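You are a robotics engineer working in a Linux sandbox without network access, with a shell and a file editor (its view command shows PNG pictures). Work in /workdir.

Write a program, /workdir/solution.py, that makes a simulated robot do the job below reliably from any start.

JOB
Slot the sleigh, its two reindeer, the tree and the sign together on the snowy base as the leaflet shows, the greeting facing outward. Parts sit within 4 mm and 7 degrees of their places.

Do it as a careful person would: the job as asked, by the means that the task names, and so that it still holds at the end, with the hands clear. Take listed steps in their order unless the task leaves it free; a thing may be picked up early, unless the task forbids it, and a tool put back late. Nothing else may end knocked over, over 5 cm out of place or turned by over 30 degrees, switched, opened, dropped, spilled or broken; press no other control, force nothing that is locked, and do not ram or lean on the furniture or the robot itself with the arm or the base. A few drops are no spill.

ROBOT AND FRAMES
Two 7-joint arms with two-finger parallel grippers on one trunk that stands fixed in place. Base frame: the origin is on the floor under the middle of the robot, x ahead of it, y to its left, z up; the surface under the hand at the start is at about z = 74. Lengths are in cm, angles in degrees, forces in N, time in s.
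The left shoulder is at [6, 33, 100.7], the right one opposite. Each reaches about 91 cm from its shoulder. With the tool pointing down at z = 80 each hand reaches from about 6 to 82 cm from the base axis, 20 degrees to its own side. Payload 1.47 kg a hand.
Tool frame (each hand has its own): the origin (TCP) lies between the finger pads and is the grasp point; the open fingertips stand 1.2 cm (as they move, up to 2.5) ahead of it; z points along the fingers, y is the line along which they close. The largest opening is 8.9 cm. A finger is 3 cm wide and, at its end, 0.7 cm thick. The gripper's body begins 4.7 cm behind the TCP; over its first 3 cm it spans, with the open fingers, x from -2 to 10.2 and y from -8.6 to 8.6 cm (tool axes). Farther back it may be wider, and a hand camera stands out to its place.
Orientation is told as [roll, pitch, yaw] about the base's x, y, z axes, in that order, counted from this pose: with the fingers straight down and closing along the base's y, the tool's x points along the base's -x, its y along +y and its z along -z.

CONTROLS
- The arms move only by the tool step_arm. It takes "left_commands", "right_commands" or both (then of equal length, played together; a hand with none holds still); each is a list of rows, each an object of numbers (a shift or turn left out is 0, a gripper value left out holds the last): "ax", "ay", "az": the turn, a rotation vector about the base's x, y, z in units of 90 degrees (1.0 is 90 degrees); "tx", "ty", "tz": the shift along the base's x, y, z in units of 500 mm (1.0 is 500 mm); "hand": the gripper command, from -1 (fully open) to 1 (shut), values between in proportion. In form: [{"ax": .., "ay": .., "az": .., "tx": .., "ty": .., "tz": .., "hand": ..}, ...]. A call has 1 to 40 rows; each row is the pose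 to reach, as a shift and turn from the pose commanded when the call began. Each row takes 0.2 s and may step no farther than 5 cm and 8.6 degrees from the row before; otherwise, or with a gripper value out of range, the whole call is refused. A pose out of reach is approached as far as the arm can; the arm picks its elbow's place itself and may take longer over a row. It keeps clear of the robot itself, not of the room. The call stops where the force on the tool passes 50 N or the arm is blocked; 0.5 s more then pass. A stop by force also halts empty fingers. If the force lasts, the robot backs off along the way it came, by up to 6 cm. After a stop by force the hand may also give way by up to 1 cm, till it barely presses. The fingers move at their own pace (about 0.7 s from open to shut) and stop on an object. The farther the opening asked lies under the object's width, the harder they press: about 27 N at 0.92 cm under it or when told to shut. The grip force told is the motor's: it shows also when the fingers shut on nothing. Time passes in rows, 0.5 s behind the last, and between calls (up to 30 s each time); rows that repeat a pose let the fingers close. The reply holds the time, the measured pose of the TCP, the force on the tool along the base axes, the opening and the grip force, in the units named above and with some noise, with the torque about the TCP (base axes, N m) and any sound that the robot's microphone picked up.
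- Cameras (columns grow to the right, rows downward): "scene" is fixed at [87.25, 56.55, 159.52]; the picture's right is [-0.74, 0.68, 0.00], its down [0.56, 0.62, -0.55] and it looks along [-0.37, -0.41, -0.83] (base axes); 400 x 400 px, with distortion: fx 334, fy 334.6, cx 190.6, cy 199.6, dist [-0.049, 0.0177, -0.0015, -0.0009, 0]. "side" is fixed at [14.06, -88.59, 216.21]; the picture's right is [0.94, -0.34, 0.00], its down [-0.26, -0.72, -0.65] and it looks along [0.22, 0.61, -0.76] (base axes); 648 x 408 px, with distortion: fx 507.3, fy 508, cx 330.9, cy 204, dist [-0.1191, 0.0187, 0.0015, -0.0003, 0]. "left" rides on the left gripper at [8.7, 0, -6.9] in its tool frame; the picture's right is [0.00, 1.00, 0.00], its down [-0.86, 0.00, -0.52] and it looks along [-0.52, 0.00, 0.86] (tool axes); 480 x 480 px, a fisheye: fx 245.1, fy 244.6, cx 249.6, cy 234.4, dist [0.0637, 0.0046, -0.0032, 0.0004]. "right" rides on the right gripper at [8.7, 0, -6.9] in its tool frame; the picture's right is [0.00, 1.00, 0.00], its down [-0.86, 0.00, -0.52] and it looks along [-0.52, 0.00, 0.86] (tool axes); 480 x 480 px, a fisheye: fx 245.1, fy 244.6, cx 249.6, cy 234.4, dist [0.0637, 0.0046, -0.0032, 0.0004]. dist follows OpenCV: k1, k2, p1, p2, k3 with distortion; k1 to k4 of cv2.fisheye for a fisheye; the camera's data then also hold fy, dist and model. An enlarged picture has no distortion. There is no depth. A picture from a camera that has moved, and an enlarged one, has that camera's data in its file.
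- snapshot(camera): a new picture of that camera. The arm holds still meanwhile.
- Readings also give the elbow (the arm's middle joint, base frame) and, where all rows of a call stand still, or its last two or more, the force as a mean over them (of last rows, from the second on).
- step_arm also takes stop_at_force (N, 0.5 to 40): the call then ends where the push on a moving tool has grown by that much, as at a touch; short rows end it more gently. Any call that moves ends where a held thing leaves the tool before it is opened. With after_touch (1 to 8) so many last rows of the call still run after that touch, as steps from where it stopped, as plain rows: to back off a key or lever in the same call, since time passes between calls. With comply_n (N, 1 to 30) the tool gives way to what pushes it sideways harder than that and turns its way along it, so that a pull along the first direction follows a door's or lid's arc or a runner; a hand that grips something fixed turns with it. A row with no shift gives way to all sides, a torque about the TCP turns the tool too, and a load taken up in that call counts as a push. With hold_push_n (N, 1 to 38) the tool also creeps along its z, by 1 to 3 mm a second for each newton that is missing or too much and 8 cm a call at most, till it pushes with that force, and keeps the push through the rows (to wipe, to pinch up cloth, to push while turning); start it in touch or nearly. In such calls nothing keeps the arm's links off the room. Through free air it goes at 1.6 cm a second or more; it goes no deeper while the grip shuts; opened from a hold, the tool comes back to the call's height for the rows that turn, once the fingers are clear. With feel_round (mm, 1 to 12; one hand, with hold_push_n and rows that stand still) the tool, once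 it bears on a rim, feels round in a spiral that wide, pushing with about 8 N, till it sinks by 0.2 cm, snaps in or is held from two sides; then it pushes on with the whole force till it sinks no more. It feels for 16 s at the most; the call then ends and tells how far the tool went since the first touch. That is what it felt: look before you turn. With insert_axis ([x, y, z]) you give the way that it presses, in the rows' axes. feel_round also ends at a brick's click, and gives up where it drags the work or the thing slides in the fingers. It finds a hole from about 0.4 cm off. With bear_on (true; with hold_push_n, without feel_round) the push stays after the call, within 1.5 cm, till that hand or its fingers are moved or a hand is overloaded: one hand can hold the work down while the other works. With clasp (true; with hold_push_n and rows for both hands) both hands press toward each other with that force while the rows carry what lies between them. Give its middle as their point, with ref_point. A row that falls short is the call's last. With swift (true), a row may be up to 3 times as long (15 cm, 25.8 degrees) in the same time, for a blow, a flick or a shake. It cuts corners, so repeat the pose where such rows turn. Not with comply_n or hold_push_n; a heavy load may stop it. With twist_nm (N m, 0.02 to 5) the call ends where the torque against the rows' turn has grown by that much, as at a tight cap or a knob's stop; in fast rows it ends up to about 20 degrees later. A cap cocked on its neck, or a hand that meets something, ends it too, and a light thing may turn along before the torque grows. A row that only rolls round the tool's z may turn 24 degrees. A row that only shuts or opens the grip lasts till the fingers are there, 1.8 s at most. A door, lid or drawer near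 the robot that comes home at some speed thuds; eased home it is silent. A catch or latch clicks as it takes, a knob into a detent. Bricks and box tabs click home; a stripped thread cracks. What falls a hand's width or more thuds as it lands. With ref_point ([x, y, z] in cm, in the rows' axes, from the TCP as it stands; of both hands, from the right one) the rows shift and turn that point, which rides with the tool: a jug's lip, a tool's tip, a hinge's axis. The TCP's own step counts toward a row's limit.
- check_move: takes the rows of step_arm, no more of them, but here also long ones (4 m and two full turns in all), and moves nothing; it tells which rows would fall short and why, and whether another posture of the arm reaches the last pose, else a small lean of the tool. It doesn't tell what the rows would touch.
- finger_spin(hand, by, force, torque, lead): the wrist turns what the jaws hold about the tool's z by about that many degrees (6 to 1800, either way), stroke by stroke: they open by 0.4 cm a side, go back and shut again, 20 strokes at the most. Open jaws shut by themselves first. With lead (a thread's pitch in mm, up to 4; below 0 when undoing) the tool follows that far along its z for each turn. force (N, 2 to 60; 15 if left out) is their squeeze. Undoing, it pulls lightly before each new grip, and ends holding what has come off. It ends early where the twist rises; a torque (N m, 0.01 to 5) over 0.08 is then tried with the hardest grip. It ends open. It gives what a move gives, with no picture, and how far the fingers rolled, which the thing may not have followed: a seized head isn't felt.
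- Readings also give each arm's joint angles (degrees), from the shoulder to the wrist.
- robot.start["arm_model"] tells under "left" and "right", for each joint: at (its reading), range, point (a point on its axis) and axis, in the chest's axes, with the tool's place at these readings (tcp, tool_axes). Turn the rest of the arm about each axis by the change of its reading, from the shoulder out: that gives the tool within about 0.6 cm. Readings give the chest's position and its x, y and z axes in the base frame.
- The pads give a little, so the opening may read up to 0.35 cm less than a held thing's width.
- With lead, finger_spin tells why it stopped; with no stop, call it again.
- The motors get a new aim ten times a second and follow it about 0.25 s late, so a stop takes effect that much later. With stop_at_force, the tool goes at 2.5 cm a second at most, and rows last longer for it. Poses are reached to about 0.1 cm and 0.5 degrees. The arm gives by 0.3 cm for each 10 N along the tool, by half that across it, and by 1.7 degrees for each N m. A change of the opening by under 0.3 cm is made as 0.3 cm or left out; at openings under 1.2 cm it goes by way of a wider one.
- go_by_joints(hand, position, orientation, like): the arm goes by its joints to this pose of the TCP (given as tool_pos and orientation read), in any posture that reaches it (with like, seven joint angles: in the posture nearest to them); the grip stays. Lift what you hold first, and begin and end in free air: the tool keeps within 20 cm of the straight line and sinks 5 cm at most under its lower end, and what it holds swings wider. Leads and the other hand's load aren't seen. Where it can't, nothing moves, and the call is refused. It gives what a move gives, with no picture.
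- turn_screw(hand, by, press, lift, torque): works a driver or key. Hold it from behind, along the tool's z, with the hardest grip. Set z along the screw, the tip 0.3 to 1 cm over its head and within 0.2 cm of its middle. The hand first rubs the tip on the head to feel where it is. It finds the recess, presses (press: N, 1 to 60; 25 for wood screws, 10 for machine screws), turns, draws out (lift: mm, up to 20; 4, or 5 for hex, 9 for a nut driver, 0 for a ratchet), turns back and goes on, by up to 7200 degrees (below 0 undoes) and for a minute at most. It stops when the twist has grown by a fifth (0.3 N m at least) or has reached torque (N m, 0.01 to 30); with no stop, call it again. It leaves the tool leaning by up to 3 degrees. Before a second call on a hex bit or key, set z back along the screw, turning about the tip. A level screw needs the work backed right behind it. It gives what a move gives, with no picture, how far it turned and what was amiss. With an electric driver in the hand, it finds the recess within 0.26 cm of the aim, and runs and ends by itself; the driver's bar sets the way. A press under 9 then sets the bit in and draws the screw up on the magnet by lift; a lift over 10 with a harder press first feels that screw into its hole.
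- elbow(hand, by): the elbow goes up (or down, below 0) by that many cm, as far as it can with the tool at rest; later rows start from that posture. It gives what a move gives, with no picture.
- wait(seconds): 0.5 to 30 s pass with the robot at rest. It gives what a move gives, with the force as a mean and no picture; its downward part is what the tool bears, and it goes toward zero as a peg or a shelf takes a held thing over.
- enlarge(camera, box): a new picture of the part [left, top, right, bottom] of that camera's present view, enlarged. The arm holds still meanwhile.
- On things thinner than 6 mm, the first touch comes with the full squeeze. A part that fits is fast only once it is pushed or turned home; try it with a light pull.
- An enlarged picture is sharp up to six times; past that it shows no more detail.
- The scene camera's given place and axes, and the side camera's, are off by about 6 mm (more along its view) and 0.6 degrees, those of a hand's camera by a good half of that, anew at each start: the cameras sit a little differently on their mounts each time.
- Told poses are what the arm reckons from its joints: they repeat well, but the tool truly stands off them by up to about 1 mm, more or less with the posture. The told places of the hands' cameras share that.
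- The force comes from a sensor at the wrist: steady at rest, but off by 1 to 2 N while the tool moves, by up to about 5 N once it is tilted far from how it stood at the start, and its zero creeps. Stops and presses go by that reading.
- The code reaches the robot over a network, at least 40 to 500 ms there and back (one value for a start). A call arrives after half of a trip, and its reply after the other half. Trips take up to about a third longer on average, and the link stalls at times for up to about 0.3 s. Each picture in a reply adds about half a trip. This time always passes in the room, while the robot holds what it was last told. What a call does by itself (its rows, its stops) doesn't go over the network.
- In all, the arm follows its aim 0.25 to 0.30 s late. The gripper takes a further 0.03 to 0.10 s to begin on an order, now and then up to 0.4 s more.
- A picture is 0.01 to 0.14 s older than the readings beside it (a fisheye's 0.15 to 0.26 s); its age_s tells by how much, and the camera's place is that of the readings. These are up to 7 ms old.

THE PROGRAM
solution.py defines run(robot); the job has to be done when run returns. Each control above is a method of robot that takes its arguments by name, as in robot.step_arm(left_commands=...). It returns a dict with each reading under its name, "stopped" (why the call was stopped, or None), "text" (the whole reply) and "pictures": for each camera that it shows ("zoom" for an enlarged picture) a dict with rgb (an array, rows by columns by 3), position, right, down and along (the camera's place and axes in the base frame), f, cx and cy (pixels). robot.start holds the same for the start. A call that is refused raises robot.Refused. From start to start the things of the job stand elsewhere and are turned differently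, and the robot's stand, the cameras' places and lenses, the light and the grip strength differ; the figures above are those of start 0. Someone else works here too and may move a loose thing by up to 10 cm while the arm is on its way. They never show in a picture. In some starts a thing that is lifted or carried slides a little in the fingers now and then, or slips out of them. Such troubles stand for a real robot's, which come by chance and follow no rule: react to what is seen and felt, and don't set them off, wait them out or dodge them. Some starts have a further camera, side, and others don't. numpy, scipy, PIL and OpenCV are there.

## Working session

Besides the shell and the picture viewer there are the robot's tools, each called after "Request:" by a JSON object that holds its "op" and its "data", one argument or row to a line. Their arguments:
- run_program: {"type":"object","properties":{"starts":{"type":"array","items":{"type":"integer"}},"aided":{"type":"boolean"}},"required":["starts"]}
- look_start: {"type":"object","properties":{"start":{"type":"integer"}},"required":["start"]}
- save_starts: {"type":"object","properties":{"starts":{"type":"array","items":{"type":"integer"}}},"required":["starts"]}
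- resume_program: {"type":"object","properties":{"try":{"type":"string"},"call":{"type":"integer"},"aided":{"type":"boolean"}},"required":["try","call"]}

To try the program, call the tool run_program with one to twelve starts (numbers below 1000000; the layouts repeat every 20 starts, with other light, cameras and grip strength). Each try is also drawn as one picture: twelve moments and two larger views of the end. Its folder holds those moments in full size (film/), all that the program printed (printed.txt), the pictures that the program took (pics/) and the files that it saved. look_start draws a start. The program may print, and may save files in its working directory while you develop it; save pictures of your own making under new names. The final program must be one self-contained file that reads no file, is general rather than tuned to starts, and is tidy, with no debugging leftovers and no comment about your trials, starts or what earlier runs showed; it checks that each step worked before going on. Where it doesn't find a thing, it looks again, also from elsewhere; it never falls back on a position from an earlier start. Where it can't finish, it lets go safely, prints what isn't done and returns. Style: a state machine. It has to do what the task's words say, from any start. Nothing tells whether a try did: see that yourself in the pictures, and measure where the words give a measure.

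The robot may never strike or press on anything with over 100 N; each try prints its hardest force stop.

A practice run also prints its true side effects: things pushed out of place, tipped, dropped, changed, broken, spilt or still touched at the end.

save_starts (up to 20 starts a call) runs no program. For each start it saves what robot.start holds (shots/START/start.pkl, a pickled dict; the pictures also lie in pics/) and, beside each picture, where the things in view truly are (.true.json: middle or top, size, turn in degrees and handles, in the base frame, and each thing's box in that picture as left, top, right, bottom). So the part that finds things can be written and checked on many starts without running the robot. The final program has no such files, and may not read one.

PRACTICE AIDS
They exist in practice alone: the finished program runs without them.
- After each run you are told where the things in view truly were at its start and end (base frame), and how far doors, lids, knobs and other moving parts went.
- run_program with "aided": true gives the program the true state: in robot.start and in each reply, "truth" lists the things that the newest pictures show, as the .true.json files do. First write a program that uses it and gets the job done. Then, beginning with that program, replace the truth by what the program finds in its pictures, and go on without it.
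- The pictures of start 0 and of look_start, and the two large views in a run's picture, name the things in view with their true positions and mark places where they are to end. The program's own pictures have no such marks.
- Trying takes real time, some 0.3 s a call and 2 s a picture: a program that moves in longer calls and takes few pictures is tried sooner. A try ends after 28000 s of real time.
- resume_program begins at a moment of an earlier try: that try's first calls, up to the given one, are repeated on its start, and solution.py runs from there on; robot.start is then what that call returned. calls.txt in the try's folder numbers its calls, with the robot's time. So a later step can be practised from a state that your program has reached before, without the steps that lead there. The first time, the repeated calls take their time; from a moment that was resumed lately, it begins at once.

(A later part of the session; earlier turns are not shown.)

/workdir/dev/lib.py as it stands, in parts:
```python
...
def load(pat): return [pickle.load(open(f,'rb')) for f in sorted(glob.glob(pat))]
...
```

```bash
cd /workdir; sed -n 301,600p src/f_job.py
```

```text
    def carry(self):
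        """Brings the part over its place; finds just where that is, and how the part sits between the pads."""
        rig, arm, part = self.rig, self.arm, self.part
        if self.plan.goal is None:
            return self.meet
        T = self.seated
        if arm.slack(raised(T, part.travel)) < -2:
            return self.put_down
        arm.travel(at_height(T, max(arm.clear_height(T), T[2, 3] + part.travel + 2)))
        self.post_watcher()
        if not sight(rig, arm, rig.base, apply(rig.base.pose, self.plan.goal[:3, 3])):
            find_again(rig, arm, rig.base)
            return self.carry
        view = side_view(rig, arm.other, part.centre - 4 * UP, 190)
        if view is not None and fit_slip(rig, arm, view) is not None:
            if part.name == 'sign' and self.tries(self.carry) < 4 and faces_wrong_way(rig, view, part):
                part.local = part.local @ flat(0, 0, 0, 180)
                return self.carry
        if not can_place(rig, part, self.plan.width, inv(part.local), self.plan.goal, 0):
            self.plan = self.plan._replace(goal=None)
            return self.meet
        return self.aim

    def aim(self):
        """Lowers the part to just above its slots and looks once more, also at how its mates lean."""
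        rig, arm, part, goal = self.rig, self.arm, self.part, self.plan.goal
        hover = raised(self.seated, part.travel + 1)
        arm.must(arm.follow(arm.line(arm.pose, hover, pace=2) + [hover]))
        view = sight(rig, arm, rig.base, apply(rig.base.pose, goal[:3, 3]))
        if view is None:
            return self.carry
        side, leans = side_view(rig, arm.other, part.centre), []
        if side is not None:
            fit_slip(rig, arm, side)
        axes, priors = ((0, 1, 5), (.15, .15, 2)) if part.name == 'seat' else ((1, 3, 5), (.1, .3, .3))
        fit([view], [part], rig.scene, slider(part, axes, part.middle), priors)
        for mate in part.mates:
            mate.local, joint = mate.goal, raised(goal, part.depth)[:3, 3]
            match = fit([view] + [side] * (side is not None), [mate], rig.scene, slider(mate, (0, 3), (0, 0, .45)),
                        (.1 if mate.mates else .02, 1.5), (0, 2.5))
            leans.append(apply(mate.local @ inv(mate.goal), joint) - joint)
            mate.local = mate.goal
            if match.count() > 60 and match.share() < .25:
                self.redo([mate])
                return self.put_down
        self.lean, self.catches = (rig.base.pose[:3, :3] @ np.mean(leans or [0 * UP], 0))[:2], 0
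        return self.insert

    def insert(self):
        """Slides the part down until it is home or catches."""
        T, part = raised(self.seated, HOME_GAP), self.part
        way = descent(T, self.arm.pose[2, 3] - T[2, 3], self.lean, part.depth, (part.travel + .1, part.depth + .1, .1))
        self.arm.follow(way, stop_at_force=6)
        return self.gauge

    def gauge(self):
        """Looks from the side whether the part is home, or has given way between the pads."""
        view = side_view(self.rig, self.arm.other, self.part.centre)
        slip = fit_slip(self.rig, self.arm, view) if view is not None else None
        shift, angle = self.part.misfit(self.rig.base)
        if abs(shift[:2]).max() > .7:
            return self.lift
        if shift[2] < .25 and angle < 3:
            return self.release
        return self.insert if slip is not None and slip > .25 else self.feel

    def feel(self):
        """Feels round for the slot where the part has caught; where that does not help, it aims anew."""
        arm, base, start = self.arm, self.rig.base, self.arm.pose
        self.catches += 1
        if self.catches > 3:
            return self.lift
        arm.step([{}] * 2, hold_push_n=9, feel_round=3 if self.catches < 3 else 5, insert_axis=[0, 0, -1])
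        shift = (arm.pose - start)[:3, 3]
        if shift[2] < -.2:
            base.local = flat(*shift[:2]) @ base.local
        return self.insert

    def lift(self):
        """Draws a part that will not go home out again, to aim anew or, after that, to take it afresh."""
        arm = self.arm
        height = self.seated[2, 3] + self.part.travel + 2
        arm.must(arm.move(at_height(arm.aim, max(height, arm.aim[2, 3])), pace=.6))
        return self.carry if self.tries(self.lift) % 3 else self.put_down

    def release(self):
        """Lets go and draws the hand clear."""
        self.part.goal = self.plan.goal
        self.part.attach(self.rig.base, self.part.goal)
        withdraw(self.arm, opening_for(self.plan.width))
        return self.check

    def check(self):
        """Looks from above and from the side whether the part sits in its place."""
        rig, part = self.rig, self.part
        views = [sight(rig, self.arm, rig.base, part.centre), side_view(rig, self.arm.other, part.centre)]
        views = [view for view in views if view is not None]
        if sits_right(rig, part, views):
            self.todo.remove(part)
        else:
            part.lose()
        self.redo(knocked_off(rig, views))
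        return self.choose

    # -- passing a part from hand to hand

    def meet(self):
        """Brings the held part to where the other hand can take it by a grasp that fits."""
        rig, giver, part = self.rig, self.arm, self.part
        giver.other.park()
        giver.travel(at_height(giver.pose, giver.clear_height(giver.pose)))
        fit_load(rig, giver, [giver.look(part.centre, 380)])
        meeting = plan_meeting(rig, giver, part, inv(part.local), self.plan.width)
        if meeting is None:
            return self.put_down
        _, self.meeting, T = meeting
        giver.travel(T @ inv(part.local))
        lookout = beside(giver.other, backed_off(T @ self.meeting.grasp, 13), 12 if self.plan.width == PLY else 0)
        giver.other.travel(lookout, opening_for(self.meeting.width) + .8)
        return self.hand_over

    def hand_over(self):
        """The other hand looks, closes in and takes the part; then the first lets go."""
        rig, giver, part, plan = self.rig, self.arm, self.part, self.meeting
        taker = plan.arm
        views = [giver.look(part.centre, 380), taker.look(part.centre, 260)]
        if not fit_load(rig, giver, views):
            return self.back_away
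        ways = [backed_off(part.pose @ plan.grasp, distance) for distance in (12, 7)]
        taker.must(taker.follow(taker.line(taker.pose, ways[0], pace=2) + taker.line(*ways, pace=2) + ways[1:]))
        if not (fit_load(rig, giver, views + [taker.look(part.centre, 260)])
                and hands_clear(inv(part.local), self.plan.width, plan.grasp, plan.width, .1)):
            return self.back_away
        T = part.pose @ plan.grasp
        way = [backed_off(T, distance) for distance in np.r_[7, np.linspace(7, 0, 15), 0]]
        if taker.follow(way, stop_at_force=4) or not closes_on(taker, plan.width):
            return self.back_away
        opening, self.plan = opening_for(self.plan.width), plan
        taker.take(part, plan.grasp)
        giver.grip(opening)
        giver.must(giver.move(backed_off(giver.aim, 12), pace=1.5))
        giver.park()
        return self.carry

    def back_away(self):
        """Takes the other hand off a part that it could not take."""
        taker = self.arm.other
        taker.grip(opening_for(self.meeting.width) + .8)
        taker.must(taker.move(backed_off(self.part.pose @ self.meeting.grasp, 15), pace=1.5))
        return self.meet if self.tries(self.back_away) % 2 else self.put_down

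    # -- when something has gone wrong

    def recover(self):
        """Frees the hands and brings them into an easy posture; a held part stays held."""
        for arm in sorted(self.rig.arms.values(), key=lambda arm: arm.held is not None):
            set_free(arm)
            arm.unwind()
        if self.holder is None:
            return self.choose
        return self.carry if self.holder.held in self.todo else self.put_down

    def seek(self):
        """Looks for a part that is not where it ought to be: where it last was, then farther and farther off."""
        rig, part = self.rig, self.part
        part.lose()
        last = apply(part.last_pose, part.middle)
        spots = [last] + [last + [x, y, 0] for x, y in ((-13, 0), (0, 13), (0, -13), (9, 0))]
        for spot in spots + [slab.pose[:3, 3] for slab in (part.rack, rig.base)]:
            views = look_round(rig, spot)
            self.redo(knocked_off(rig, views))
            if locate(rig, part, views):
                if part.is_home(rig.base):
                    part.attach(rig.base, part.goal)
                    self.todo.remove(part)
                self.sighted = part
                return self.choose
        return self.give_up

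    def nudge(self):
        """Pushes a part that no hand can take, with shut fingers, to where there is more room."""
        rig, part, self.sighted = self.rig, self.part, None
        loose = not part.shelved and not part.is_slotted(rig.base)
        push = plan_push(rig, part) if loose and self.tries(self.nudge) % 4 else None
        if push is None:
            return self.postpone
        arm, T, shift = push
        arm.other.park()
        arm.travel(at_height(T, arm.clear_height(T)), 0)
        lower_onto(arm, T, near(rig.obstacles(), T[:3, 3], 12)[:, 2].max())
        if headroom(rig, T, 0) < .1:
            touch_down(arm, T)
            T = at_height(T, arm.pose[2, 3] + .07)
        arm.follow(arm.line(T, shifted(T, shift), pace=.5), stop_at_force=7)
        part.attach(None, shifted(part.pose, (arm.pose - T)[:3, 3]))
        arm.must(arm.move(shifted(arm.pose, UP - .4 * unit(shift))))
        return self.choose

    def postpone(self):
        """Leaves a part that no hand can get at until the others have made room."""
        if self.tries(self.postpone) > 2:
            return self.give_up
        self.todo.remove(self.part)
        self.todo.append(self.part)
        return self.choose

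    def put_down(self):
        """Lays the held part on a free spot of the table."""
        rig, arm = self.rig, self.holder
        part, spot = arm.held, free_spot(rig, arm)
        arm.other.park()
        T = tool_at(spot, yaw_and_tilt(arm.pose)[0])
        T = raised(T, arm.hang([T]) - .5)
        arm.travel(raised(T, 4))
        arm.follow(descent(T, 4), stop_at_force=3)
        part.lose()
        withdraw(arm, opening_for(min(arm.width, 7.8)))
        return self.choose

    def give_up(self):
        """Leaves the present part undone and goes on with the others, or ends."""
        if self.part in self.todo:
            self.todo.remove(self.part)
            self.failed.append(self.part)
            self.visits.clear()
            if len(self.failed) < FAILURES:
                return self.recover
        return None if self.tries(self.finish) > 1 else self.finish

    # -- ending

    def inspect(self):
        """Looks the whole scene over from both sides; parts that are off go back on the list."""
        rig, views = self.rig, []
        for arm in rig.arms.values():
            for end in (-9, 9):
                focus = apply(rig.base.pose, (end, 0, 3))
                hover_over(arm, focus, 90 * np.sign(end), 34, 25)
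                if not views and not sight(rig, arm, rig.base, focus):
                    find_again(rig, arm, rig.base)
                    return self.inspect
                views.append(side_view(rig, arm, focus, 260))
            arm.park()
        views = [view for view in views if view is not None]
        off = [part for part in rig.parts if part not in self.todo + self.failed and not sits_right(rig, part, views, True)]
        self.redo(off)
        self.inspections += 1 if off else 3
        return self.choose

    def restore(self):
        """Slides the racks back to where they stood."""
        for rack in self.rig.racks.values():
            if rack.drawn > 2:
                shift_rack(self.rig, rack, rack.drawn)
                return self.restore
        return self.finish

    def finish(self):
        """Lets go of whatever is held and parks the arms."""
        self.part = None
        self.failed, self.todo = self.failed + self.todo, []
        for arm in self.rig.arms.values():
            set_free(arm)
        if self.holder is not None:
            self.put_down()
        for arm in self.rig.arms.values():
            arm.park()
        return None


def run(robot):
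    Job(robot).run()
```

```bash
cd /workdir; ls shots/0 shots/0/pics; python - <<'E'
import json,glob
for s in (0,1,2):
    names=set()
    for f in glob.glob(f'shots/{s}/pics/*.true.json'):
        d=json.load(open(f))
        items=d if isinstance(d,list) else d.get('things',d)
        for t in items:
            names.add(t['name'] if isinstance(t,dict) else t)
    print(s,sorted(names))
E
cat dev/lib.py | head -120; cat dev/lf0.py; cat dev/l1.py | head -40
```

```text
shots/0:
pics
start.pkl

shots/0/pics:
000_left.json
000_left.png
000_left.true.json
000_right.json
000_right.png
000_right.true.json
000_scene.json
000_scene.png
000_scene.true.json
000_side.json
000_side.png
000_side.true.json
0 ['antler piece', 'greeting sign', 'reindeer body', 'reindeer leg piece', 'seat bearer', 'short tree half', 'sleigh backrest', 'sleigh dashboard', 'sleigh seat', 'sleigh wall', 'snowy base', 'tall tree half', 'tree star']
1 ['antler piece', 'greeting sign', 'reindeer body', 'reindeer leg piece', 'seat bearer', 'short tree half', 'sleigh backrest', 'sleigh dashboard', 'sleigh seat', 'sleigh wall', 'snowy base', 'tall tree half', 'tree star']
2 ['antler piece', 'greeting sign', 'reindeer body', 'reindeer leg piece', 'seat bearer', 'short tree half', 'sleigh backrest', 'sleigh dashboard', 'sleigh seat', 'sleigh wall', 'snowy base', 'tall tree half', 'tree star']
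import sys,glob,pickle,json,time,os
import numpy as np
np.set_printoptions(precision=3,suppress=True,linewidth=200)
for _f in sorted(glob.glob('/workdir/src/[a-z]_*.py')): exec(compile(open(_f).read(),_f,'exec'))
def load(pat): return [pickle.load(open(f,'rb')) for f in sorted(glob.glob(pat))]
def toolT(r,h):
    T=np.eye(4); T[:3,:3]=Rotation.from_euler('xyz',r[h+'_orientation'],degrees=True).as_matrix(); T=T@DOWN; T[:3,3]=r[h+'_tool_pos']; return T
class FakeArm:
    def __init__(s,six=np.zeros(6)): s.mount_error=twist(np.array(six,float))
CAL0={'left':FakeArm([-0.231,-0.424,-0.075,0.19,-0.791,-0.135]),'right':FakeArm([-0.254,0.194,0.498,-0.026,-0.208,0.221])}
def handbody(r,h):
    b=Body(h+' hand',hand_solids(r[h+'_width']),2); b.local=toolT(r,h); return b
def mkview(p,arms=CAL0,r=None):
    r=r or p['read']; h=min(('left','right'),key=lambda h:np.linalg.norm((toolT(r,h)@CAMERA_MOUNT)[:3,3]-p['position']))
    v=View(p,arms[h],toolT(r,h),[handbody(r,k) for k in('left','right')]); v.rgb=p['rgb']; v.side=h; return v
def overlay(v,targets,scene,k=2,gamma=.8):
    im=cv2.resize(((v.rgb/255.)**gamma*255).astype(np.uint8),None,fx=k,fy=k,interpolation=cv2.INTER_CUBIC)
    e=Edges(v,targets,scene)
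    if len(e):
        o,f=e.measure(3)
        for p,a,b in zip(e.pixels,o,f):
            cv2.circle(im,tuple(np.rint(((p+.5)*k-.5)*16).astype(int)),12,(0,255,0) if b and abs(a)<.7 else (255,255,0) if b and abs(a)<1.5 else (255,0,0),-1,cv2.LINE_AA,4)
    return im
def save(name,ims,n=2):
    ims=list(ims)
    while len(ims)%n: ims.append(ims[0]*0)
    cv2.imwrite('/workdir/tmp/'+name,np.vstack([np.hstack(ims[i:i+n]) for i in range(0,len(ims),n)])[...,::-1])
def world():
    base=make_base(); racks={s:make_rack(s) for s in('left','right')}
    parts=[Part(k,racks[r],a,b,c) for k,r,a,b,c in LEAFLET]; return base,racks,parts

class Rb:
    class Refused(Exception): pass
    start=pickle.load(open('/workdir/shots/0/start.pkl','rb'))
def rundir(run): return glob.glob(f'/workdir/runs/{run}')[0] if '_' in str(run) else glob.glob(f'/workdir/runs/{int(run):03d}_*')[0]
def rec(run,n,g=None):
    r=pickle.load(open(f'{rundir(run)}/v{n:03d}.pkl','rb')); fresh=g is None; g=g or Rig(Rb())
    for s,(T,w,M) in r['arms'].items():
        a=g.arms[s]; a.width=w; a.body=Body('hand',hand_solids(round(float(np.clip(w,0,8.88)),1)),2); a.body.local=T
        if fresh: a.mount_error=M
    if fresh:
        names={'base':g.base,'left rack':g.racks['left'],'right rack':g.racks['right'],None:None,**g.arms}
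        for b,(par,L) in zip((g.base,*g.racks.values(),*g.parts),r['bodies']):
            b.parent,b.local=names[par],L
            if par in g.arms: g.arms[par].held=b
        for b,G in zip(g.parts,r.get('goals',[])): b.goal=G
        for b in g.parts: b.shelved=b.parent is b.rack and abs(b.local-b.home)[:3,:3].max()<1e-6
        g.edge=r.get('edge',25)
    p=dict(r['pic']); p['rgb']=cv2.imdecode(p['png'],1); v=g.arms[r['side']].view(p); v.rgb=p['rgb']; v.rec=r
    return g,v

def layout(n):
    """a Job whose slabs stand as in shots/n"""
    class R(Rb): start=pickle.load(open(f'/workdir/shots/{n}/start.pkl','rb'))
    j=Job(R()); g=j.rig; th=json.load(open(f'/workdir/shots/{n}/pics/000_scene.true.json'))['things']
    get=lambda k:[t for t in th if k in t['name']][0]
    b=get('snowy'); g.base.local=flat(*b['centre'][:2],75.6,b['yaw'])
    for side,key,ix in (('left','backrest',5),('right','sleigh seat',4)):
        t=get(key); p=g.parts[ix]; T=flat(0,0,0,t['yaw']); c=apply(T@p.home,p.middle)
        g.racks[side].local=flat(t['centre'][0]-c[0],t['centre'][1]-c[1],75.3,t['yaw'])
    g.edge=21; return j,g
from l1 import *
ims=[]
for run in sys.argv[1:]:
    g,v=rec(run,12)
    for n in (1,2):
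        v=rec(run,n,g)[1]
        x,y=np.meshgrid(np.arange(110,15,-.25),np.arange(50,-50,-.25),indexing='ij'); P=np.dstack([x,y,x*0+74])
        px=v.pixels(P).astype(np.float32); im=cv2.remap(v.rgb,px,None,cv2.INTER_CUBIC)
        for xx in range(20,110,10): cv2.line(im,(0,(110-xx)*4),(12,(110-xx)*4),(255,0,0)); cv2.putText(im,str(xx),(14,(110-xx)*4+4),0,.35,(255,0,0))
        for yy in range(-40,50,10): cv2.line(im,((50-yy)*4,0),((50-yy)*4,10),(255,0,0)); cv2.putText(im,str(yy),((50-yy)*4-8,22),0,.35,(255,0,0))
        cv2.putText(im,'%s e%.1f'%(run[-7:],g.edge),(100,370),0,.5,(255,0,255)); ims.append(im)
save('s.png',ims,4)
from lib import *
def views_of(run,ns):
    g,v=rec(run,ns[0]); vs=[v]+[rec(run,n,g)[1] for n in ns[1:]]; return g,vs
def truth_near(v,p):
    c=[t for t in v.rec['truth'] or [] if p.name.rstrip('s') in t['name']]
    m=apply(p.pose,p.middle); return min(c,key=lambda t:np.linalg.norm(t['centre']-m)) if c else None
def cropv(g,v,p,h=60,k=2):
    c=v.pixels(apply(p.pose,p.middle)); im=overlay(v,[p],g.scene,k); x,y=(np.clip(c,h,480-h)*k).astype(int); return im[y-h*k:y+h*k,x-h*k:x+h*k]
if __name__=='__main__':
  ims=[]
  for run,n in (('012_start10',92),('012_start20',38),('012_start32',32),('012_start32',58),('012_start34',77),('012_start10',77)):
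    g,vs=views_of(run,range(n,n+4)); p=g.parts[vs[0].rec['part']]; t=time.time()
    sil=[Silhouette(v,p,g.scene) for v in vs]; t1=time.time(); L=likely_poses(p,sil,6); print(run,p.name,len(crossings(sil)),'%.1f %.1f'%(t1-t,time.time()-t1))
    res=[]
    for sc,T in L:
        p.attach(None,T); m=fit(vs,[p],g.scene,slider(p,range(6),p.middle),(.3,.3,.3,6,6,6),reach=5)
        print('   %.2f'%sc,m.x,'share %.2f'%m.share(),m.count(),apply(p.pose,p.middle),'tilt %.0f'%np.degrees(np.arccos(abs(p.pose[2,:3]@p.normal))),'up',p.pose[:3,2].round(2),'low %.2f'%apply(p.pose,p.rim)[:,2].min()); res.append((m.share()+sc/4,p.pose))
    p.attach(None,max(res,key=lambda r:r[0])[1]); t=truth_near(vs[-1],p); print('   true',t and (t['centre'],t['tilt'],t['foot_top_z']))
    ims+=[cropv(g,v,p,50) for v in vs]
  save('s.png',ims,8)
```

View /workdir/start0/pics/000_side.png

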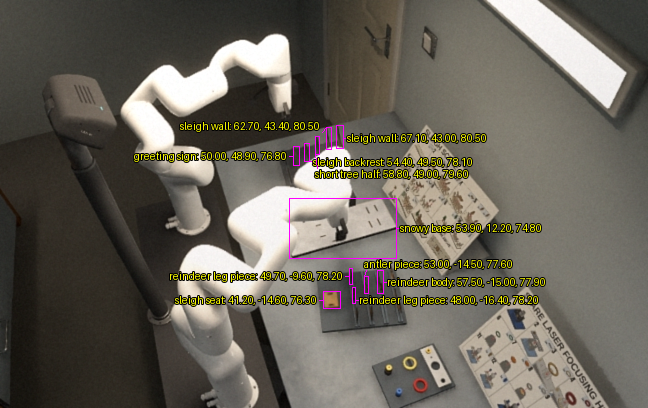

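```bash
cd /workdir; cat dev/footer.py; cat dev/h_drop.py; cat dev/show.py; cat dev/sum.py
```

```text
# ---- development aids
import pickle, sys, time, traceback
np.set_printoptions(precision=2, suppress=True, linewidth=220)
_log = open('log.txt', 'w'); _S = dict(t=0, n=0, job=None, calls=0)
def log(*a): print('%6.1f' % _S['t'], *a, file=_log, flush=True)
def _par(b): return None if b.parent is None else getattr(b.parent, 'name', None) or b.parent.side
_view = Arm.view
def view(self, picture):
    v = _view(self, picture); _S['n'] += 1; v.n = _S['n']; v.rgb = picture['rgb']; g = self.rig
    p = {k: w for k, w in picture.items() if k != 'rgb'}; p['png'] = cv2.imencode('.png', picture['rgb'])[1]
    v.rec = dict(truth=_S.get('truth'), pic=p, side=self.side, t=_S['t'], state=_S.get('state'), part=_S.get('part'),
                 arms={s: (a.pose, a.width, a.mount_error) for s, a in g.arms.items()}, edge=g.edge,
                 bodies=[(_par(b), b.local) for b in (g.base, *g.racks.values(), *g.parts)], goals=[p.goal for p in g.parts])
    pickle.dump(v.rec, open('v%03d.pkl' % v.n, 'wb'))
    return v
Arm.view = view
_fit = fit
def fit(views, targets, scene, place, priors, spans=None, reach=4):
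    t = time.process_time(); m = _fit(views, targets, scene, place, priors, spans, reach)
    log('   fit', sys._getframe(1).f_code.co_name, [v.n for v in views], targets[0].name, 'x', m.x, 'sp', m.spread, 'share %.2f' % m.share(), m.count(), 'sup', m.support)
    return m
_call = Rig.call
def call(self, control, **kw):
    _S['calls'] += 1
    if _S['calls'] > _S.get('cap', 1000): raise SystemExit('call cap')
    try: r = _call(self, control, **kw)
    except Trouble as e: log('REFUSED', control, e); raise
    _S['t'] = r.get('t', _S['t'])
    if control not in ('snapshot', 'enlarge'):
        side = kw.get('hand') or ('left' if 'left_commands' in kw else 'right'); a = self.arms[side]; j = _S['job']; extra = ''
        if a.held is not None and j.plan.goal is not None and _S.get('state') in ('aim', 'insert', 'feel'):
            e = inv(self.base.pose @ j.plan.goal) @ a.held.pose; extra = 'err %s %s' % ((10 * e[:3, 3]).round(1), turn_of(e).round(1))
        txt = [l.replace('the force on the tool changed by as much as was asked', 'FORCE')[:70] for l in r['text'].split('\n') if not l.startswith(('left', 'right', 'chest', 't:'))]
        log('  ', side, len(kw.get(side + '_commands', [])) or control, {k: v for k, v in kw.items() if k in ('stop_at_force', 'feel_round')} or '', a.pose[:3, 3], 'tilt %d' % tilt_of(a.pose), 'j', a.joints.round().astype(int), 'r%d' % a.roll_at(a.pose), 'w', a.width, 'F', np.array(r[side + '_wrist_force']), extra, txt or '')
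    if 'truth' in r and control in ('snapshot', 'enlarge'):
        _S['truth'] = r['truth']['things'] if isinstance(r['truth'], dict) else r['truth']
    return r
Rig.call = call
def _true(p):
    c = [t for t in _S.get('truth') or [] if p.name.rstrip('s') in t['name']]
    if c and p.local is not None:
        t = min(c, key=lambda t: np.linalg.norm(t['centre'] - p.centre)); z = apply(p.pose, p.rim)[:, 2]
        log('   TRUE', p.name, ((t['centre'] - p.centre) @ p.pose[:3, :3]).round(1), t['centre'], t['yaw'], t['tilt'], t['foot_top_z'], 'model %.1f %.1f' % (z.min(), z.max()))
def _dump(j):
    g = j.rig; ix = lambda p: None if p is None else g.parts.index(p)
    pl = lambda p: p and (p.arm.side, *p[1:])
    return dict(bodies=[(_par(b), b.local) for b in g.slabs + g.parts], drawn=[s.drawn for s in g.slabs], edge=g.edge,
                parts=[(p.goal, p.shelved, p.last_pose) for p in g.parts], mounts={s: (a.mount_error, a.held_width, a.aim) for s, a in g.arms.items()},
                todo=[ix(p) for p in j.todo], part=ix(j.part), sighted=ix(j.sighted), plan=pl(j.plan), meeting=pl(j.meeting), lean=j.lean, catches=j.catches)
_states = {}
def _wrap(name, f):
    def g(self, *a):
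        _S['job'] = self; _S['state'] = name; _S['part'] = self.part and self.rig.parts.index(self.part); t0 = time.process_time()
        log(name.upper(), self.part and (self.part.name, _S['part']), '#%d' % _S['calls'])
        if name in ('choose', 'carry', 'meet', 'aim'):
            _states[_S['calls'], name] = _dump(self); pickle.dump(_states, open('states.pkl', 'wb'))
        try: return f(self, *a)
        except Trouble as e: log('TROUBLE', e); raise
        except Exception: log('CRASH', traceback.format_exc()); raise
        finally:
            if time.process_time() - t0 > 4: log('   cpu %.0f s' % (time.process_time() - t0))
            if name in ('carry', 'aim', 'gauge', 'check', 'seek', 'meet', 'hand_over', 'approach') and self.part: _true(self.part)
            if name == 'choose' and self.part and self.plan and not self.part.shelved and self.sighted is self.part:
                T = self.part.pose @ self.plan.grasp
                log('   plan', self.plan.arm.side, 'w %.2f' % self.plan.width, 'direct' if self.plan.goal is not None else 'relay', 'at', self.plan.grasp[:3, 3], 'z', self.plan.grasp[:3, 2], 'y', self.plan.grasp[:3, 1], 'tilt %d' % tilt_of(T))
            if name == 'seek' and self.part.local is not None:
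                p = self.part; log('   found', p.centre, 'slope %d' % np.degrees(np.arccos(min(1, abs(p.pose[2, :3] @ p.normal)))), 'up', p.pose[:3, 2], 'on', _par(p))
            if name in ('calibrate',): log('mounts', [np.r_[a.mount_error[:3, 3], turn_of(a.mount_error)] for a in self.rig.arms.values()])
            if name in ('survey', 'draw_base', 'draw_rack', 'calibrate', 'restore'): log('slabs', [b.local is not None and np.r_[b.pose[:3, 3], yaw_of(b.pose)] for b in self.rig.slabs], self.rig.edge)
    g.__name__ = name
    return g
_HELPERS = ('run', 'places', 'rack_excess', 'base_is_far', 'post_watcher', 'tries', 'redo')
def _wrap_all():
    for _n, _f in list(vars(Job).items()):
        if callable(_f) and _n not in _HELPERS and not _n.startswith('_'): setattr(Job, _n, _wrap(_n, _f))
# practice harness: lets parts fall on the way, to exercise the recovery
_travel = Arm.travel; _H = dict(done=set())
_S['cap'] = 1500
_ODDS = [.3, .3, .2, .2, .5, .25, .25, .1, .1, .1, .1, .4, .4, .5, .5, .6, .6, .6, .7]
def _htravel(self, T, opening=None):
    if 'rng' not in _H:
        st = self.rig.robot.start; _H['rng'] = np.random.default_rng(int(st['pictures']['left']['rgb'].astype(int).sum()) % 100000)
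        _H['set'] = {k for k in range(19) if _H['rng'].random() < _ODDS[k]}; log('DROPSET', _H['set'])
    if self.held is not None and _S.get('state') == 'carry' and _S['part'] in _H['set'] - _H['done']:
        _H['done'].add(_S['part']); a = _H['rng'].uniform(-.15, 1.0)
        self.other.make_way(self.pose[:3, 3], T[:3, 3])
        up = at_height(self.pose, self.clear_height(T)); rows = self.line(self.pose, up, pace=3); over = self.line(up, at_height(T, up[2, 3]), self.joints[6])
        self.follow(rows[:max(1, int(len(rows) * (1 + a / .15)))] if a < 0 else rows + over[:int(a * len(over)) + 1])
        w = self.held_width; self.grip(w + 1); self.grip(0)
    return _travel(self, T, opening)
Arm.travel = _htravel
from lib import *
run=sys.argv[1]; raw='raw' in sys.argv; ims=[]; ns=[a for a in sys.argv[2:] if a!='raw']
for n in ns:
    g,v=rec(run,int(n)); k=2 if len(ns)<=4 else 1
    im=cv2.resize(v.rgb,None,fx=k,fy=k,interpolation=cv2.INTER_CUBIC) if raw else overlay(v,g.scene,g.scene,k)
    cv2.putText(im,'%s %s %s'%(n,v.rec['state'],v.rec['part']),(5,18),0,.6,(255,0,255),2); ims.append(im)
save('s.png',ims,min(len(ims),2 if len(ns)<=4 else 4))
import sys,re,glob
AB=dict(APPROACH='a',GRIP='g',CARRY='c',AIM='m',INSERT='i',GAUGE='u',FEEL='F',RELEASE='r',CHECK='k',CHOOSE='')
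verbose='-v' in sys.argv
for pat in [a for a in sys.argv[1:] if a!='-v']:
  for d in sorted(glob.glob(f'/workdir/runs/{pat}*')):
    out=[]; cur=None; L=open(d+'/log.txt').read().split('\n')
    for l in L:
        m=re.match(r"\s*([\d.]+) ([A-Z_]+) (None|\('([a-z ]+)', (\d+)\))",l)
        if m and m.group(2)!='TRUE':
            st=m.group(2)
            if st=='CHOOSE': continue
            key=m.group(5)
            if key!=cur or not out: out.append('\n  '*verbose+' | %s:'%((m.group(4) or '')[:5]+(key or ''))); cur=key
            out[-1]+=AB.get(st,' '+st.lower()+' ')
        elif 'TROUBLE' in l or 'CRASH' in l or 'REFUSED' in l: out[-1]+='<%s>'%l[7:60]
        elif 'fit fit_slip' in l:
            x=[float(v) for v in re.search(r'x \[([^\]]*)\]',l).group(1).split()]; sh=float(re.search(r'share ([\d.]+)',l).group(1))
            if verbose or max(abs(x[0]),abs(x[1]),abs(x[2])/8)>.25 or sh<.66: out[-1]+='(%.2f %.2f %.1f s%.2f)'%(*x,sh)
        elif 'fit sits_right' in l:
            x=[float(v) for v in re.search(r'x \[([^\]]*)\]',l).group(1).split()]; sh=float(re.search(r'share ([\d.]+)',l).group(1))
            if verbose or max(map(abs,x[:3]))>.2 or max(map(abs,x[3:]))>3 or sh<.7: out[-1]+='[%s %s s%.2f]'%(re.search(r'\] ([a-z ]+) x',l).group(1)[:5],' '.join('%.2f'%v for v in x[:3])+' '+' '.join('%.1f'%v for v in x[3:]),sh)
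        elif 'fit side_view' in l:
            sh=float(re.search(r'share ([\d.]+)',l).group(1))
            if sh<.6: out[-1]+='{side %.2f}'%sh
        elif ' plan ' in l: out[-1]+='{%s}'%' '.join(l.split()[2:6]+l.split()[-2:])
        elif ' found ' in l: out[-1]+='{%s}'%re.sub(r'up \[.*\] ','',' '.join(l.split()[2:]))
    s=''.join(out)
    if not verbose: s=re.sub(r' \| [a-z ]+\d+:agcmiurk(?= \|)','.',s)
    print(d.split('/')[-1],s,'\n')
```

```bash
cd /workdir; export PYTHONDONTWRITEBYTECODE=1; python dev/sum.py 022 | sed -e 's/([^)]*s[01]\.[0-9]*)//g' | fold -w 220 | head -60; ls runs/022_start41 | grep -v '^v' 
```

```text
022_start41  | : stretch  survey  calibrate  calibrate  | wall0:agc<TROUBLE the wall slipped out> seek {[56.64 23.2 80.39] slope 87 on left rack}{left w 0.30 direct tilt 2}agcmiurk.... | backr5:agc<TROUBLE the backrest s
lipped out> seek {[46.77 25.75 78. ] slope 89 on left rack}{left w 0.30 direct tilt 0}agcmiurk. | leg7:agcmiurk. | leg9:agcm<TROUBLE the leg slipped out> seek <TROUBLE stopped in row 1 (right hand): the held thing> recov
er  seek {[61.81 -4.26 77.47] slope 90 on base}.. | body12:agc<TROUBLE the body slipped out> seek {[ 69.36 -19.07 74.15] slope 0 on None}{right w 2.43 relay tilt 0}ag<TROUBLE stopped in row 5 (right hand): the force on t
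> recover  seek {[ 69.37 -19.08 74.15] slope 0 on None}{right w 2.43 relay tilt 0}ag<TROUBLE stopped in row 5 (right hand): the force on t> recover  seek {[ 69.37 -19.07 74.15] slope 0 on None}{right w 7.11 relay tilt 0}
agc meet  hand_over cmiurk. | antle14:agc<TROUBLE the antlers slipped out> seek {[ 78.66 -32.14 75.05] slope 17 on None} nudge  seek {[ 79.78 -32.43 74.15] slope 0 on None} nudge  seek {[ 80.38 -21.03 74.15] slope 0 on N
one} nudge <TROUBLE stopped in row 9 (right hand): the force on t> recover  seek {[ 80.37 -21.03 74.15] slope 0 on None} nudge  postpone  | short15:agc<TROUBLE the short tree slipped out> seek {[46.29 23.82 77. ] slope 2
2 on left rack}{left w 5.36 relay tilt 22}agc meet  hand_over cmiurk | tall 16:agc<TROUBLE the tall tree slipped out> seek {[53.03 15.38 80.3 ] slope 89 on left rack}{right w 0.30 direct tilt 0}agcmiurk. | sign18:agcmiuF
iurk | antle14: seek {[ 80.38 -21.05 74.15] slope 0 on None} nudge  seek [antle 0.16 0.14 0.28 2.4 5.3 2.9 s0.37][antle 0.17 0.11 -0.35 4.3 3.8 -2.2 s0.34]{[ 73.9 -20.02 74.15] slope 0 on None} | antle13: seek {[67.99 -8
.01 84.06] slope 87 on base}{right w 0.30 direct tilt 2}agiurk | antle14: seek {[ 73.87 -20.04 74.15] slope 0 on None}{right w 5.10 relay tilt 0}agc meet <TROUBLE the antlers slipped out> seek {[ 76.15 -14.03 74.15] slop
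e 0 on None}{right w 5.10 relay tilt 0}ag<TROUBLE the fingers did not close on the antlers> recover  seek {[ 76.15 -14.05 74.15] slope 0 on None}{right w 5.80 relay tilt 0}ag<TROUBLE the fingers did not close on the antl
ers> recover  seek {[ 76.17 -14.06 74.15] slope 0 on None}{right w 5.10 relay tilt 0}ag<TROUBLE the fingers did not close on the antlers> recover  seek {[ 76.14 -14.04 74.15] slope 0 on None} give_up  recover  | : inspec
t  restore  finish  

022_start42  | : stretch  survey  calibrate  calibrate  | wall0:agc<TROUBLE the wall slipped out> seek {[61.2 21.45 75.36] slope 9 on None}{left w 6.69 relay tilt 9}agc meet  hand_over cmiurk | wall1: draw_rack  draw_bas
e  | wall0: lift cmiurk | wall1:agc<TROUBLE the wall slipped out> seek {[65.79 40.77 79.37] slope 63 on left rack}{left w 0.30 direct tilt 34}agcmiurk | beare2:agc<TROUBLE the bearer slipped out> seek {[45.62 43.81 74.15
] slope 0 on None}{left w 6.87 relay tilt 0}agc meet  hand_over cmiurk | beare3:agc<TROUBLE the bearer slipped out> seek {[48.91 34.47 74.15] slope 0 on None}{left w 6.87 relay tilt 0}agc meet  hand_over cmiurk | seat4:a
gc<TROUBLE the seat slipped out> seek {[41.3 -6.65 74.15] slope 0 on None}{left w 5.60 direct tilt 0}agcmiurk | backr5:agcmiurk | dashb6:agc<TROUBLE the dashboard slipped out> seek {[51.18 24.83 74.15] slope 0 on None}{l
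eft w 6.60 relay tilt 0}agc meet  hand_over cmiurk... | leg10:agcmiuFiurk.. | antle13:agc<TROUBLE the antlers slipped out> seek {[77.43 -0.05 74.15] slope 0 on None} nudge  seek {[71.64 9.78 74.15] slope 0 on None}{left 
w 5.10 relay tilt 0}agc meet  hand_over cmiurk.. | tall 16:agc<TROUBLE the tall tree slipped out> seek {[49.14 32.17 74.15] slope 0 on None}{left w 6.33 relay tilt 0}agc meet  hand_over cmiurk | star17:agc<TROUBLE the st
ar slipped out> seek {[35.02 11.76 74.15] slope 0 on None}{right w 3.83 relay tilt 0}agc meet  hand_over cmiurk | sign18:agc<TROUBLE the sign slipped out> seek {[59.04 51.08 76.01] slope 23 on left rack} nudge  seek {[58
.05 50.96 75.45] slope 0 on left rack} nudge  seek {[58.07 49. 75.74] slope 12 on left rack} nudge  seek {[58.06 47.82 75.81] slope 13 on left rack} nudge  postpone  seek {[58.07 47.82 75.76] slope 12 on left rack} nudge
  postpone  seek {[58.06 47.82 75.75] slope 13 on left rack} nudge  postpone  give_up  recover  | : inspect  restore  restore  finish  

022_start44  | : stretch  survey  calibrate  calibrate . | wall1: draw_base  | wall0:uiurk | wall1:agc<TROUBLE the wall slipped out> seek {[48.08 1.72 80.72] slope 89 on base}{right w 0.30 direct tilt 0}agcmiurk.. | seat
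4:agc<TROUBLE the seat slipped out> seek {[ 48.24 -31.32 76.24] slope 1 on right rack}{left w 4.60 relay tilt 20}agc meet  hand_over cmiurk. | dashb6:agcmiuFiurk | leg7:agcmiuFiurk.. | leg10:agcmiuFiurk. | body12:agc<TRO
UBLE the body slipped out> seek {[ 70.31 -22.81 75.15] slope 20 on None}{right w 2.43 relay tilt 12}agc meet  hand_over cmiurk. | antle14:a seek {[ 67.64 -29.95 77.36] slope 89 on right rack}{right w 0.30 direct tilt 31}
agcmiurk | short15:agc<TROUBLE the short tree slipped out> seek {[56.02 14.91 76.28] slope 0 on left rack}{right w 6.37 relay tilt 0}agc meet  hand_over cmiurk | tall 16:agc<TROUBLE the tall tree slipped out> seek {[57.1
5 -2.33 80.68] slope 89 on base}{right w 0.30 direct tilt 0}agcmiuFiurk. | sign18:agc<TROUBLE the sign slipped out> seek {[41.62 27.59 76.81] slope 87 on left rack}{left w 0.30 direct tilt 2}agcmiurk | : inspect [seat 0.
01 0.01 -0.11 3.2 0.5 -0.6 s0.85] restore  finish  

022_start47  | : stretch  survey  calibrate  calibrate . | wall1: draw_base  | wall0:uiuiurk | wall1:agc<TROUBLE the wall slipped out> seek {[ 48.06 -10.34 75.4 ] slope 13 on None}{left w 5.10 relay tilt 13}agc meet  han
d_over cmiurk | beare2:agcmiurk. | seat4:agc<TROUBLE the seat slipped out> seek {[ 47.52 -14.35 74.15] slope 0 on None}{right w 5.60 direct tilt 0}agcmiurk....... | body12:agc<TROUBLE the body slipped out> seek {[ 73.26 
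-47.48 74.15] slope 0 on None}{right w 2.43 relay tilt 0}ag<TROUBLE stopped in row 5 (right hand): the force on t> recover  seek {[ 73.27 -47.45 74.15] slope 0 on None}{right w 2.43 relay tilt 35}agc meet  hand_over cmiu
rk | antle13:agc<TROUBLE the antlers slipped out> seek {[ 69.17 -19.51 77.18] slope 88 on None}{right w 0.30 relay tilt 23}agc meet  hand_over  back_away  meet  hand_over  back_away  put_down  seek {[33.92 14.86 77.04] s
lope 89 on None}{left w 0.30 relay tilt 1}agc meet  hand_over cmiurk. | short15:agc<TROUBLE the short tree slipped out> seek {[62.58 38.07 79.13] slope 89 on left rack}{left w 0.30 direct tilt 35}agcmiurk | tall 16:agcmi
uFiurk. | sign18:agc<TROUBLE the sign slipped out> seek {[53.32 36.05 76.68] slope 89 on left rack}{left w 0.30 direct tilt 0}agcmiurk | : inspect  restore  finish  

calls.txt
film
film.png
log.txt
pics
printed.txt
solution.py
states.pkl
```

```bash
cd /workdir; L=runs/022_start41/log.txt; n=$(grep -n "found \[ 76.15 -14.03" $L | head -1 | cut -d: -f1); sed -n "$((n-70)),$((n+25))p" $L | grep -v "fit locate\|fit knocked\|fit refit" | cut -c1-230 | head -70
```

```text
1579.4 GRIP ('antlers', 13) #650
1581.3    right 5  [68.28 -7.89 89.89] tilt 3 j [21 50  2 54 -1 79 90] r89 w 1.32 F [-0.3 -0.4 -0.1]  ['stops so far: 1, the hardest at 50 N']
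1584.9    right 14 {'stop_at_force': 5} [68.08 -7.95 86.22] tilt 3 j [21 50  1 60 -1 73 90] r89 w 1.32 F [-0.2  0.2  0.3]  ['stops so far: 1, the hardest at 50 N']
1586.1    right 1  [68.13 -7.98 86.23] tilt 2 j [21 50  1 60 -1 73 90] r89 w 0.28 F [-0.5  0.2  0.2]  ['stops so far: 1, the hardest at 50 N']
1592.4    left 27  [ 37.63  23.26 108.19] tilt 22 j [ 23 -47  -8 143   2  63 -51] r-59 w 1.28 F [0.5 0.4 0.2]  ['stops so far: 1, the hardest at 50 N']
1597.2    left 20  [ 40.07   4.79 113.18] tilt 38 j [  56  -35  -12  136  -16   41 -124] r-133 w 1.28 F [ 0.5  0.1 -0.2]  ['stops so far: 1, the hardest at 50 N']
1597.2 INSERT ('antlers', 13) #655
1598.9    right 4 {'stop_at_force': 6} [67.71 -8.13 86.45] tilt 0 j [21 45  1 69 -1 66 90] r89 w 0.28 F [-0.2  0.2  0.2] err [-0.3  0.1  1.1] [ 0.  -0.   0.2] ['stops so far: 1, the hardest at 50 N']
1598.9 GAUGE ('antlers', 13) #656
1598.9    fit side_view [222] base x [-0.19 -0.11 -0.15 -0.01  0.32 -0.13] sp [0.05 0.05 0.03 0.06 0.05 0.05] share 0.98 909 sup [0.99 0.97 0.97 0.97 0.99 0.99]
1598.9    fit fit_slip [222] antlers x [ 0.07 -0.06 -0.58] sp [0.01 0.02 0.43] share 0.92 111 sup [0.95 0.89 0.96]
1598.9    TRUE antlers [-0.   0.   0.1] [67.7, -8.1, 84.4] -68.0 90 [82.2, 86.7] model 82.0 86.5
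1598.9 RELEASE ('antlers', 13) #657
1600.8    right 1  [67.71 -8.13 86.44] tilt 0 j [21 45  1 68 -1 66 90] r89 w 1.28 F [-0.1  0.5  0.1]  ['stops so far: 1, the hardest at 50 N']
1603.2    right 8  [ 61.21 -10.83  91.5 ] tilt 0 j [21 26  1 90 -1 63 90] r89 w 1.28 F [-0.3 -0.2  0.2]  ['stops so far: 1, the hardest at 50 N']
1603.2 CHECK ('antlers', 13) #659
1603.2    fit side_view [224] base x [-0.12 -0.16 -0.19 -0.09  0.33 -0.24] sp [0.05 0.05 0.03 0.06 0.05 0.04] share 0.98 1041 sup [0.99 0.96 0.96 0.97 0.99 0.99]
1603.2    fit sits_right [223, 224] antlers x [ 0.01 -0.04  0.    0.17  0.1   0.55] sp [0.01 0.01 0.01 0.26 0.26 0.19] share 0.96 478 sup [0.97 0.96 0.96 0.97 0.96 0.96]
1603.2    TRUE antlers [ 0.1 -0.1  0.1] [67.6, -8.2, 84.3] -68.0 90 [82.0, 86.5] model 81.9 86.4
1603.2 CHOOSE ('antlers', 13) #661
1603.2 SEEK ('antlers', 14) #661
1611.1    left 27  [ 36.45  31.52 105.95] tilt 15 j [  5 -46  -7 143   5  70 -19] r-26 w 1.28 F [ 0.5 -0.4  0.6]  ['stops so far: 1, the hardest at 50 N']
1615.9    left 20  [ 34.03  50.03 100.99] tilt 0 j [-31 -29   0 137   0  72  59] r58 w 1.28 F [ 0.6 -0.1  0. ]  ['stops so far: 1, the hardest at 50 N']
1618.4    right 8  [ 73.83 -20.8   93.15] tilt 0 j [ 13  52  -6  46   5  82 108] r109 w 8.88 F [-0.6  0.2  0.4]  ['stops so far: 1, the hardest at 50 N']
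1622.8    right 15  [ 74.66 -20.31  93.27] tilt 1 j [ 8 52  5 46 -4 80 36] r34 w 8.88 F [-0.5  0.2 -0.2]  ['stops so far: 1, the hardest at 50 N']
1627.0    right 14  [ 74.44 -19.46  93.22] tilt 1 j [  5  53  15  45 -12  81 -30] r-34 w 8.88 F [-0.6  0.2  0.3]  ['stops so far: 1, the hardest at 50 N']
1631.3    right 15  [ 73.47 -19.3   93.22] tilt 0 j [   1   54   25   46  -20   84 -102] r-109 w 8.88 F [-0.6 -0.1  0.1]  ['stops so far: 1, the hardest at 50 N']
1631.3    cpu 5 s
1631.3    TRUE antlers [ -5.4 -10.1 -12.3] [67.6, -8.2, 84.3] -68.0 90 [82.0, 86.5] model 74.0 74.3
1631.3    found [ 73.87 -20.04  74.15] slope 0 up [ 0.79 -0.62 -0.  ] on None
1631.3 CHOOSE ('antlers', 14) #671
1631.3    plan right w 5.10 relay at [ 0.12 -2.06  3.11] z [-0.  1.  0.] y [0.87 0.   0.5 ] tilt 0
1631.3 APPROACH ('antlers', 14) #671
1641.8    right 24  [ 73.86 -25.15  91.55] tilt 0 j [ 3 49  7 53 -6 78 17] r14 w 6.08 F [-0.6  0.2  0.2]  ['stops so far: 1, the hardest at 50 N']
1641.8    TRUE antlers [ -5.4 -10.1 -12.3] [67.6, -8.2, 84.3] -68.0 90 [82.0, 86.5] model 74.0 74.3
1641.8 GRIP ('antlers', 14) #672
1643.7    right 5  [ 74.46 -20.64  89.42] tilt 0 j [ 7 54  7 48 -6 78 21] r18 w 6.08 F [-0.5  0.  -0.1]  ['stops so far: 1, the hardest at 50 N']
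1652.1    right 38 {'stop_at_force': 5} [ 74.46 -20.66  76.23] tilt 0 j [ 7 61  6 58 -6 61 21] r18 w 6.08 F [-0.4  0.1  0.1]  ['stops so far: 1, the hardest at 50 N']
1654.0    right 12 {'stop_at_force': 2.5} [ 74.46 -20.66  76.1 ] tilt 0 j [ 7 61  6 58 -6 61 21] r18 w 6.08 F [-0.4  0.1  0.6]  ['stops so far: 1, the hardest at 50 N', 'stopped in row 6 (right hand): FORCE; the commanded pose now
1655.4    right 1  [ 74.53 -20.65  76.29] tilt 0 j [ 7 61  6 58 -6 62 21] r18 w 5.04 F [-0.3  0.5  2.7]  ['stops so far: 1, the hardest at 50 N']
1657.2    right 5  [ 74.53 -20.65  77.7 ] tilt 0 j [ 7 60  6 56 -6 64 21] r18 w 5.04 F [-0.5  0.5 -0.1]  ['stops so far: 1, the hardest at 50 N']
1657.2 CARRY ('antlers', 14) #677
1657.2    TRUE antlers [ -5.3  -8.7 -12.3] [67.6, -8.2, 84.3] -68.0 90 [82.0, 86.5] model 75.4 75.7
1657.2 MEET ('antlers', 14) #677
1659.0    right 10  [ 74.54 -20.67  85.61] tilt 0 j [ 7 56  6 52 -5 73 21] r18 w 4.0 F [-0.5  0.4 -0.6]  ['heard: thud', 'stops so far: 1, the hardest at 50 N', 'stopped in row 5 (right hand): the held thing left the tool; the com
1659.0 TROUBLE the antlers slipped out
1659.0 CHOOSE ('antlers', 14) #678
1659.0 SEEK ('antlers', 14) #678
1660.6    right 4  [ 74.53 -20.66  91.51] tilt 0 j [ 7 54  6 45 -5 80 21] r18 w 4.0 F [-0.7  0.  -0.3]  ['stops so far: 1, the hardest at 50 N']
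1664.8    right 17  [ 73.75 -20.81  93.26] tilt 0 j [ 14  52  -8  46   6  82 107] r109 w 8.84 F [-0.5  0.5  0.1]  ['stops so far: 1, the hardest at 50 N']
1669.2    right 15  [ 74.59 -20.35  93.24] tilt 1 j [ 9 52  3 45 -3 81 36] r34 w 8.84 F [-0.5  0.   0. ]  ['stops so far: 1, the hardest at 50 N']
1673.4    right 14  [ 74.35 -19.51  93.17] tilt 2 j [  5  52  13  47 -11  80 -31] r-34 w 8.84 F [-0.3  0.2  0. ]  ['stops so far: 1, the hardest at 50 N']
1677.7    right 15  [ 73.44 -19.37  93.21] tilt 0 j [   1   54   24   45  -19   84 -103] r-109 w 8.84 F [-0.7  0.2  0. ]  ['stops so far: 1, the hardest at 50 N']
1677.7    cpu 5 s
1677.7    TRUE antlers [-10.2  10.1   1.7] [67.6, -8.2, 84.3] -68.0 90 [82.0, 86.5] model 74.0 74.3
1677.7    found [ 76.15 -14.03  74.15] slope 0 up [-0.69 -0.72 -0.  ] on None
1677.7 CHOOSE ('antlers', 14) #687
1677.7    plan right w 5.10 relay at [-0.13  2.06  3.09] z [ 0. -1.  0.] y [ 0.87 -0.   -0.5 ] tilt 0
1677.7 APPROACH ('antlers', 14) #687
1685.5    right 10  [ 71.1  -13.48  91.52] tilt 0 j [  8  49  18  55 -13  78 -54] r-59 w 6.16 F [-0.6  0.1  0.2]  ['stops so far: 1, the hardest at 50 N']
1685.5    TRUE antlers [-10.2  10.1   1.7] [67.6, -8.2, 84.3] -68.0 90 [82.0, 86.5] model 74.0 74.3
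1685.5 GRIP ('antlers', 14) #688
1687.6    right 6  [ 75.45 -14.53  89.91] tilt 4 j [  8  58  16  43 -14  76 -57] r-61 w 6.16 F [-0.8  0.4 -0.1]  ['stops so far: 1, the hardest at 50 N']
1689.0    right 39 {'stop_at_force': 5} [ 75.33 -14.58  89.89] tilt 1 j [ 12  69  15  22 -14  89 -59] r-61 w 6.16 F [-0.7  0.2 -0.1]  ['stops so far: 1, the hardest at 50 N']
1694.8    right 14 {'stop_at_force': 2.5} [ 75.4  -14.64  78.35] tilt 0 j [ 12  69   8  40  -8  71 -58] r-61 w 6.16 F [-0.2  0.4  0.1]  ['stops so far: 1, the hardest at 50 N', 'stopped in row 3 (right hand): FORCE; the commanded 
1696.0    right 1  [ 75.39 -14.63  78.32] tilt 0 j [ 12  69   8  40  -8  71 -58] r-61 w 4.04 F [-0.4  0.3  0. ]  ['stops so far: 1, the hardest at 50 N']
1696.0 TROUBLE the fingers did not close on the antlers
1696.0 RECOVER ('antlers', 14) #692
1697.0    left go_by_joints  [ 34.03  50.   100.99] tilt 0 j [-29 -29  -2 137  -1  72  60] r58 w 1.28 F [-0.1  0.2  0.1]  ['stops so far: 1, the hardest at 50 N']
1698.3    right 1  [ 75.39 -14.63  78.33] tilt 0 j [ 12  69   8  40  -8  71 -58] r-61 w 5.56 F [-0.5  0.3  0.1]  ['stops so far: 1, the hardest at 50 N']
```

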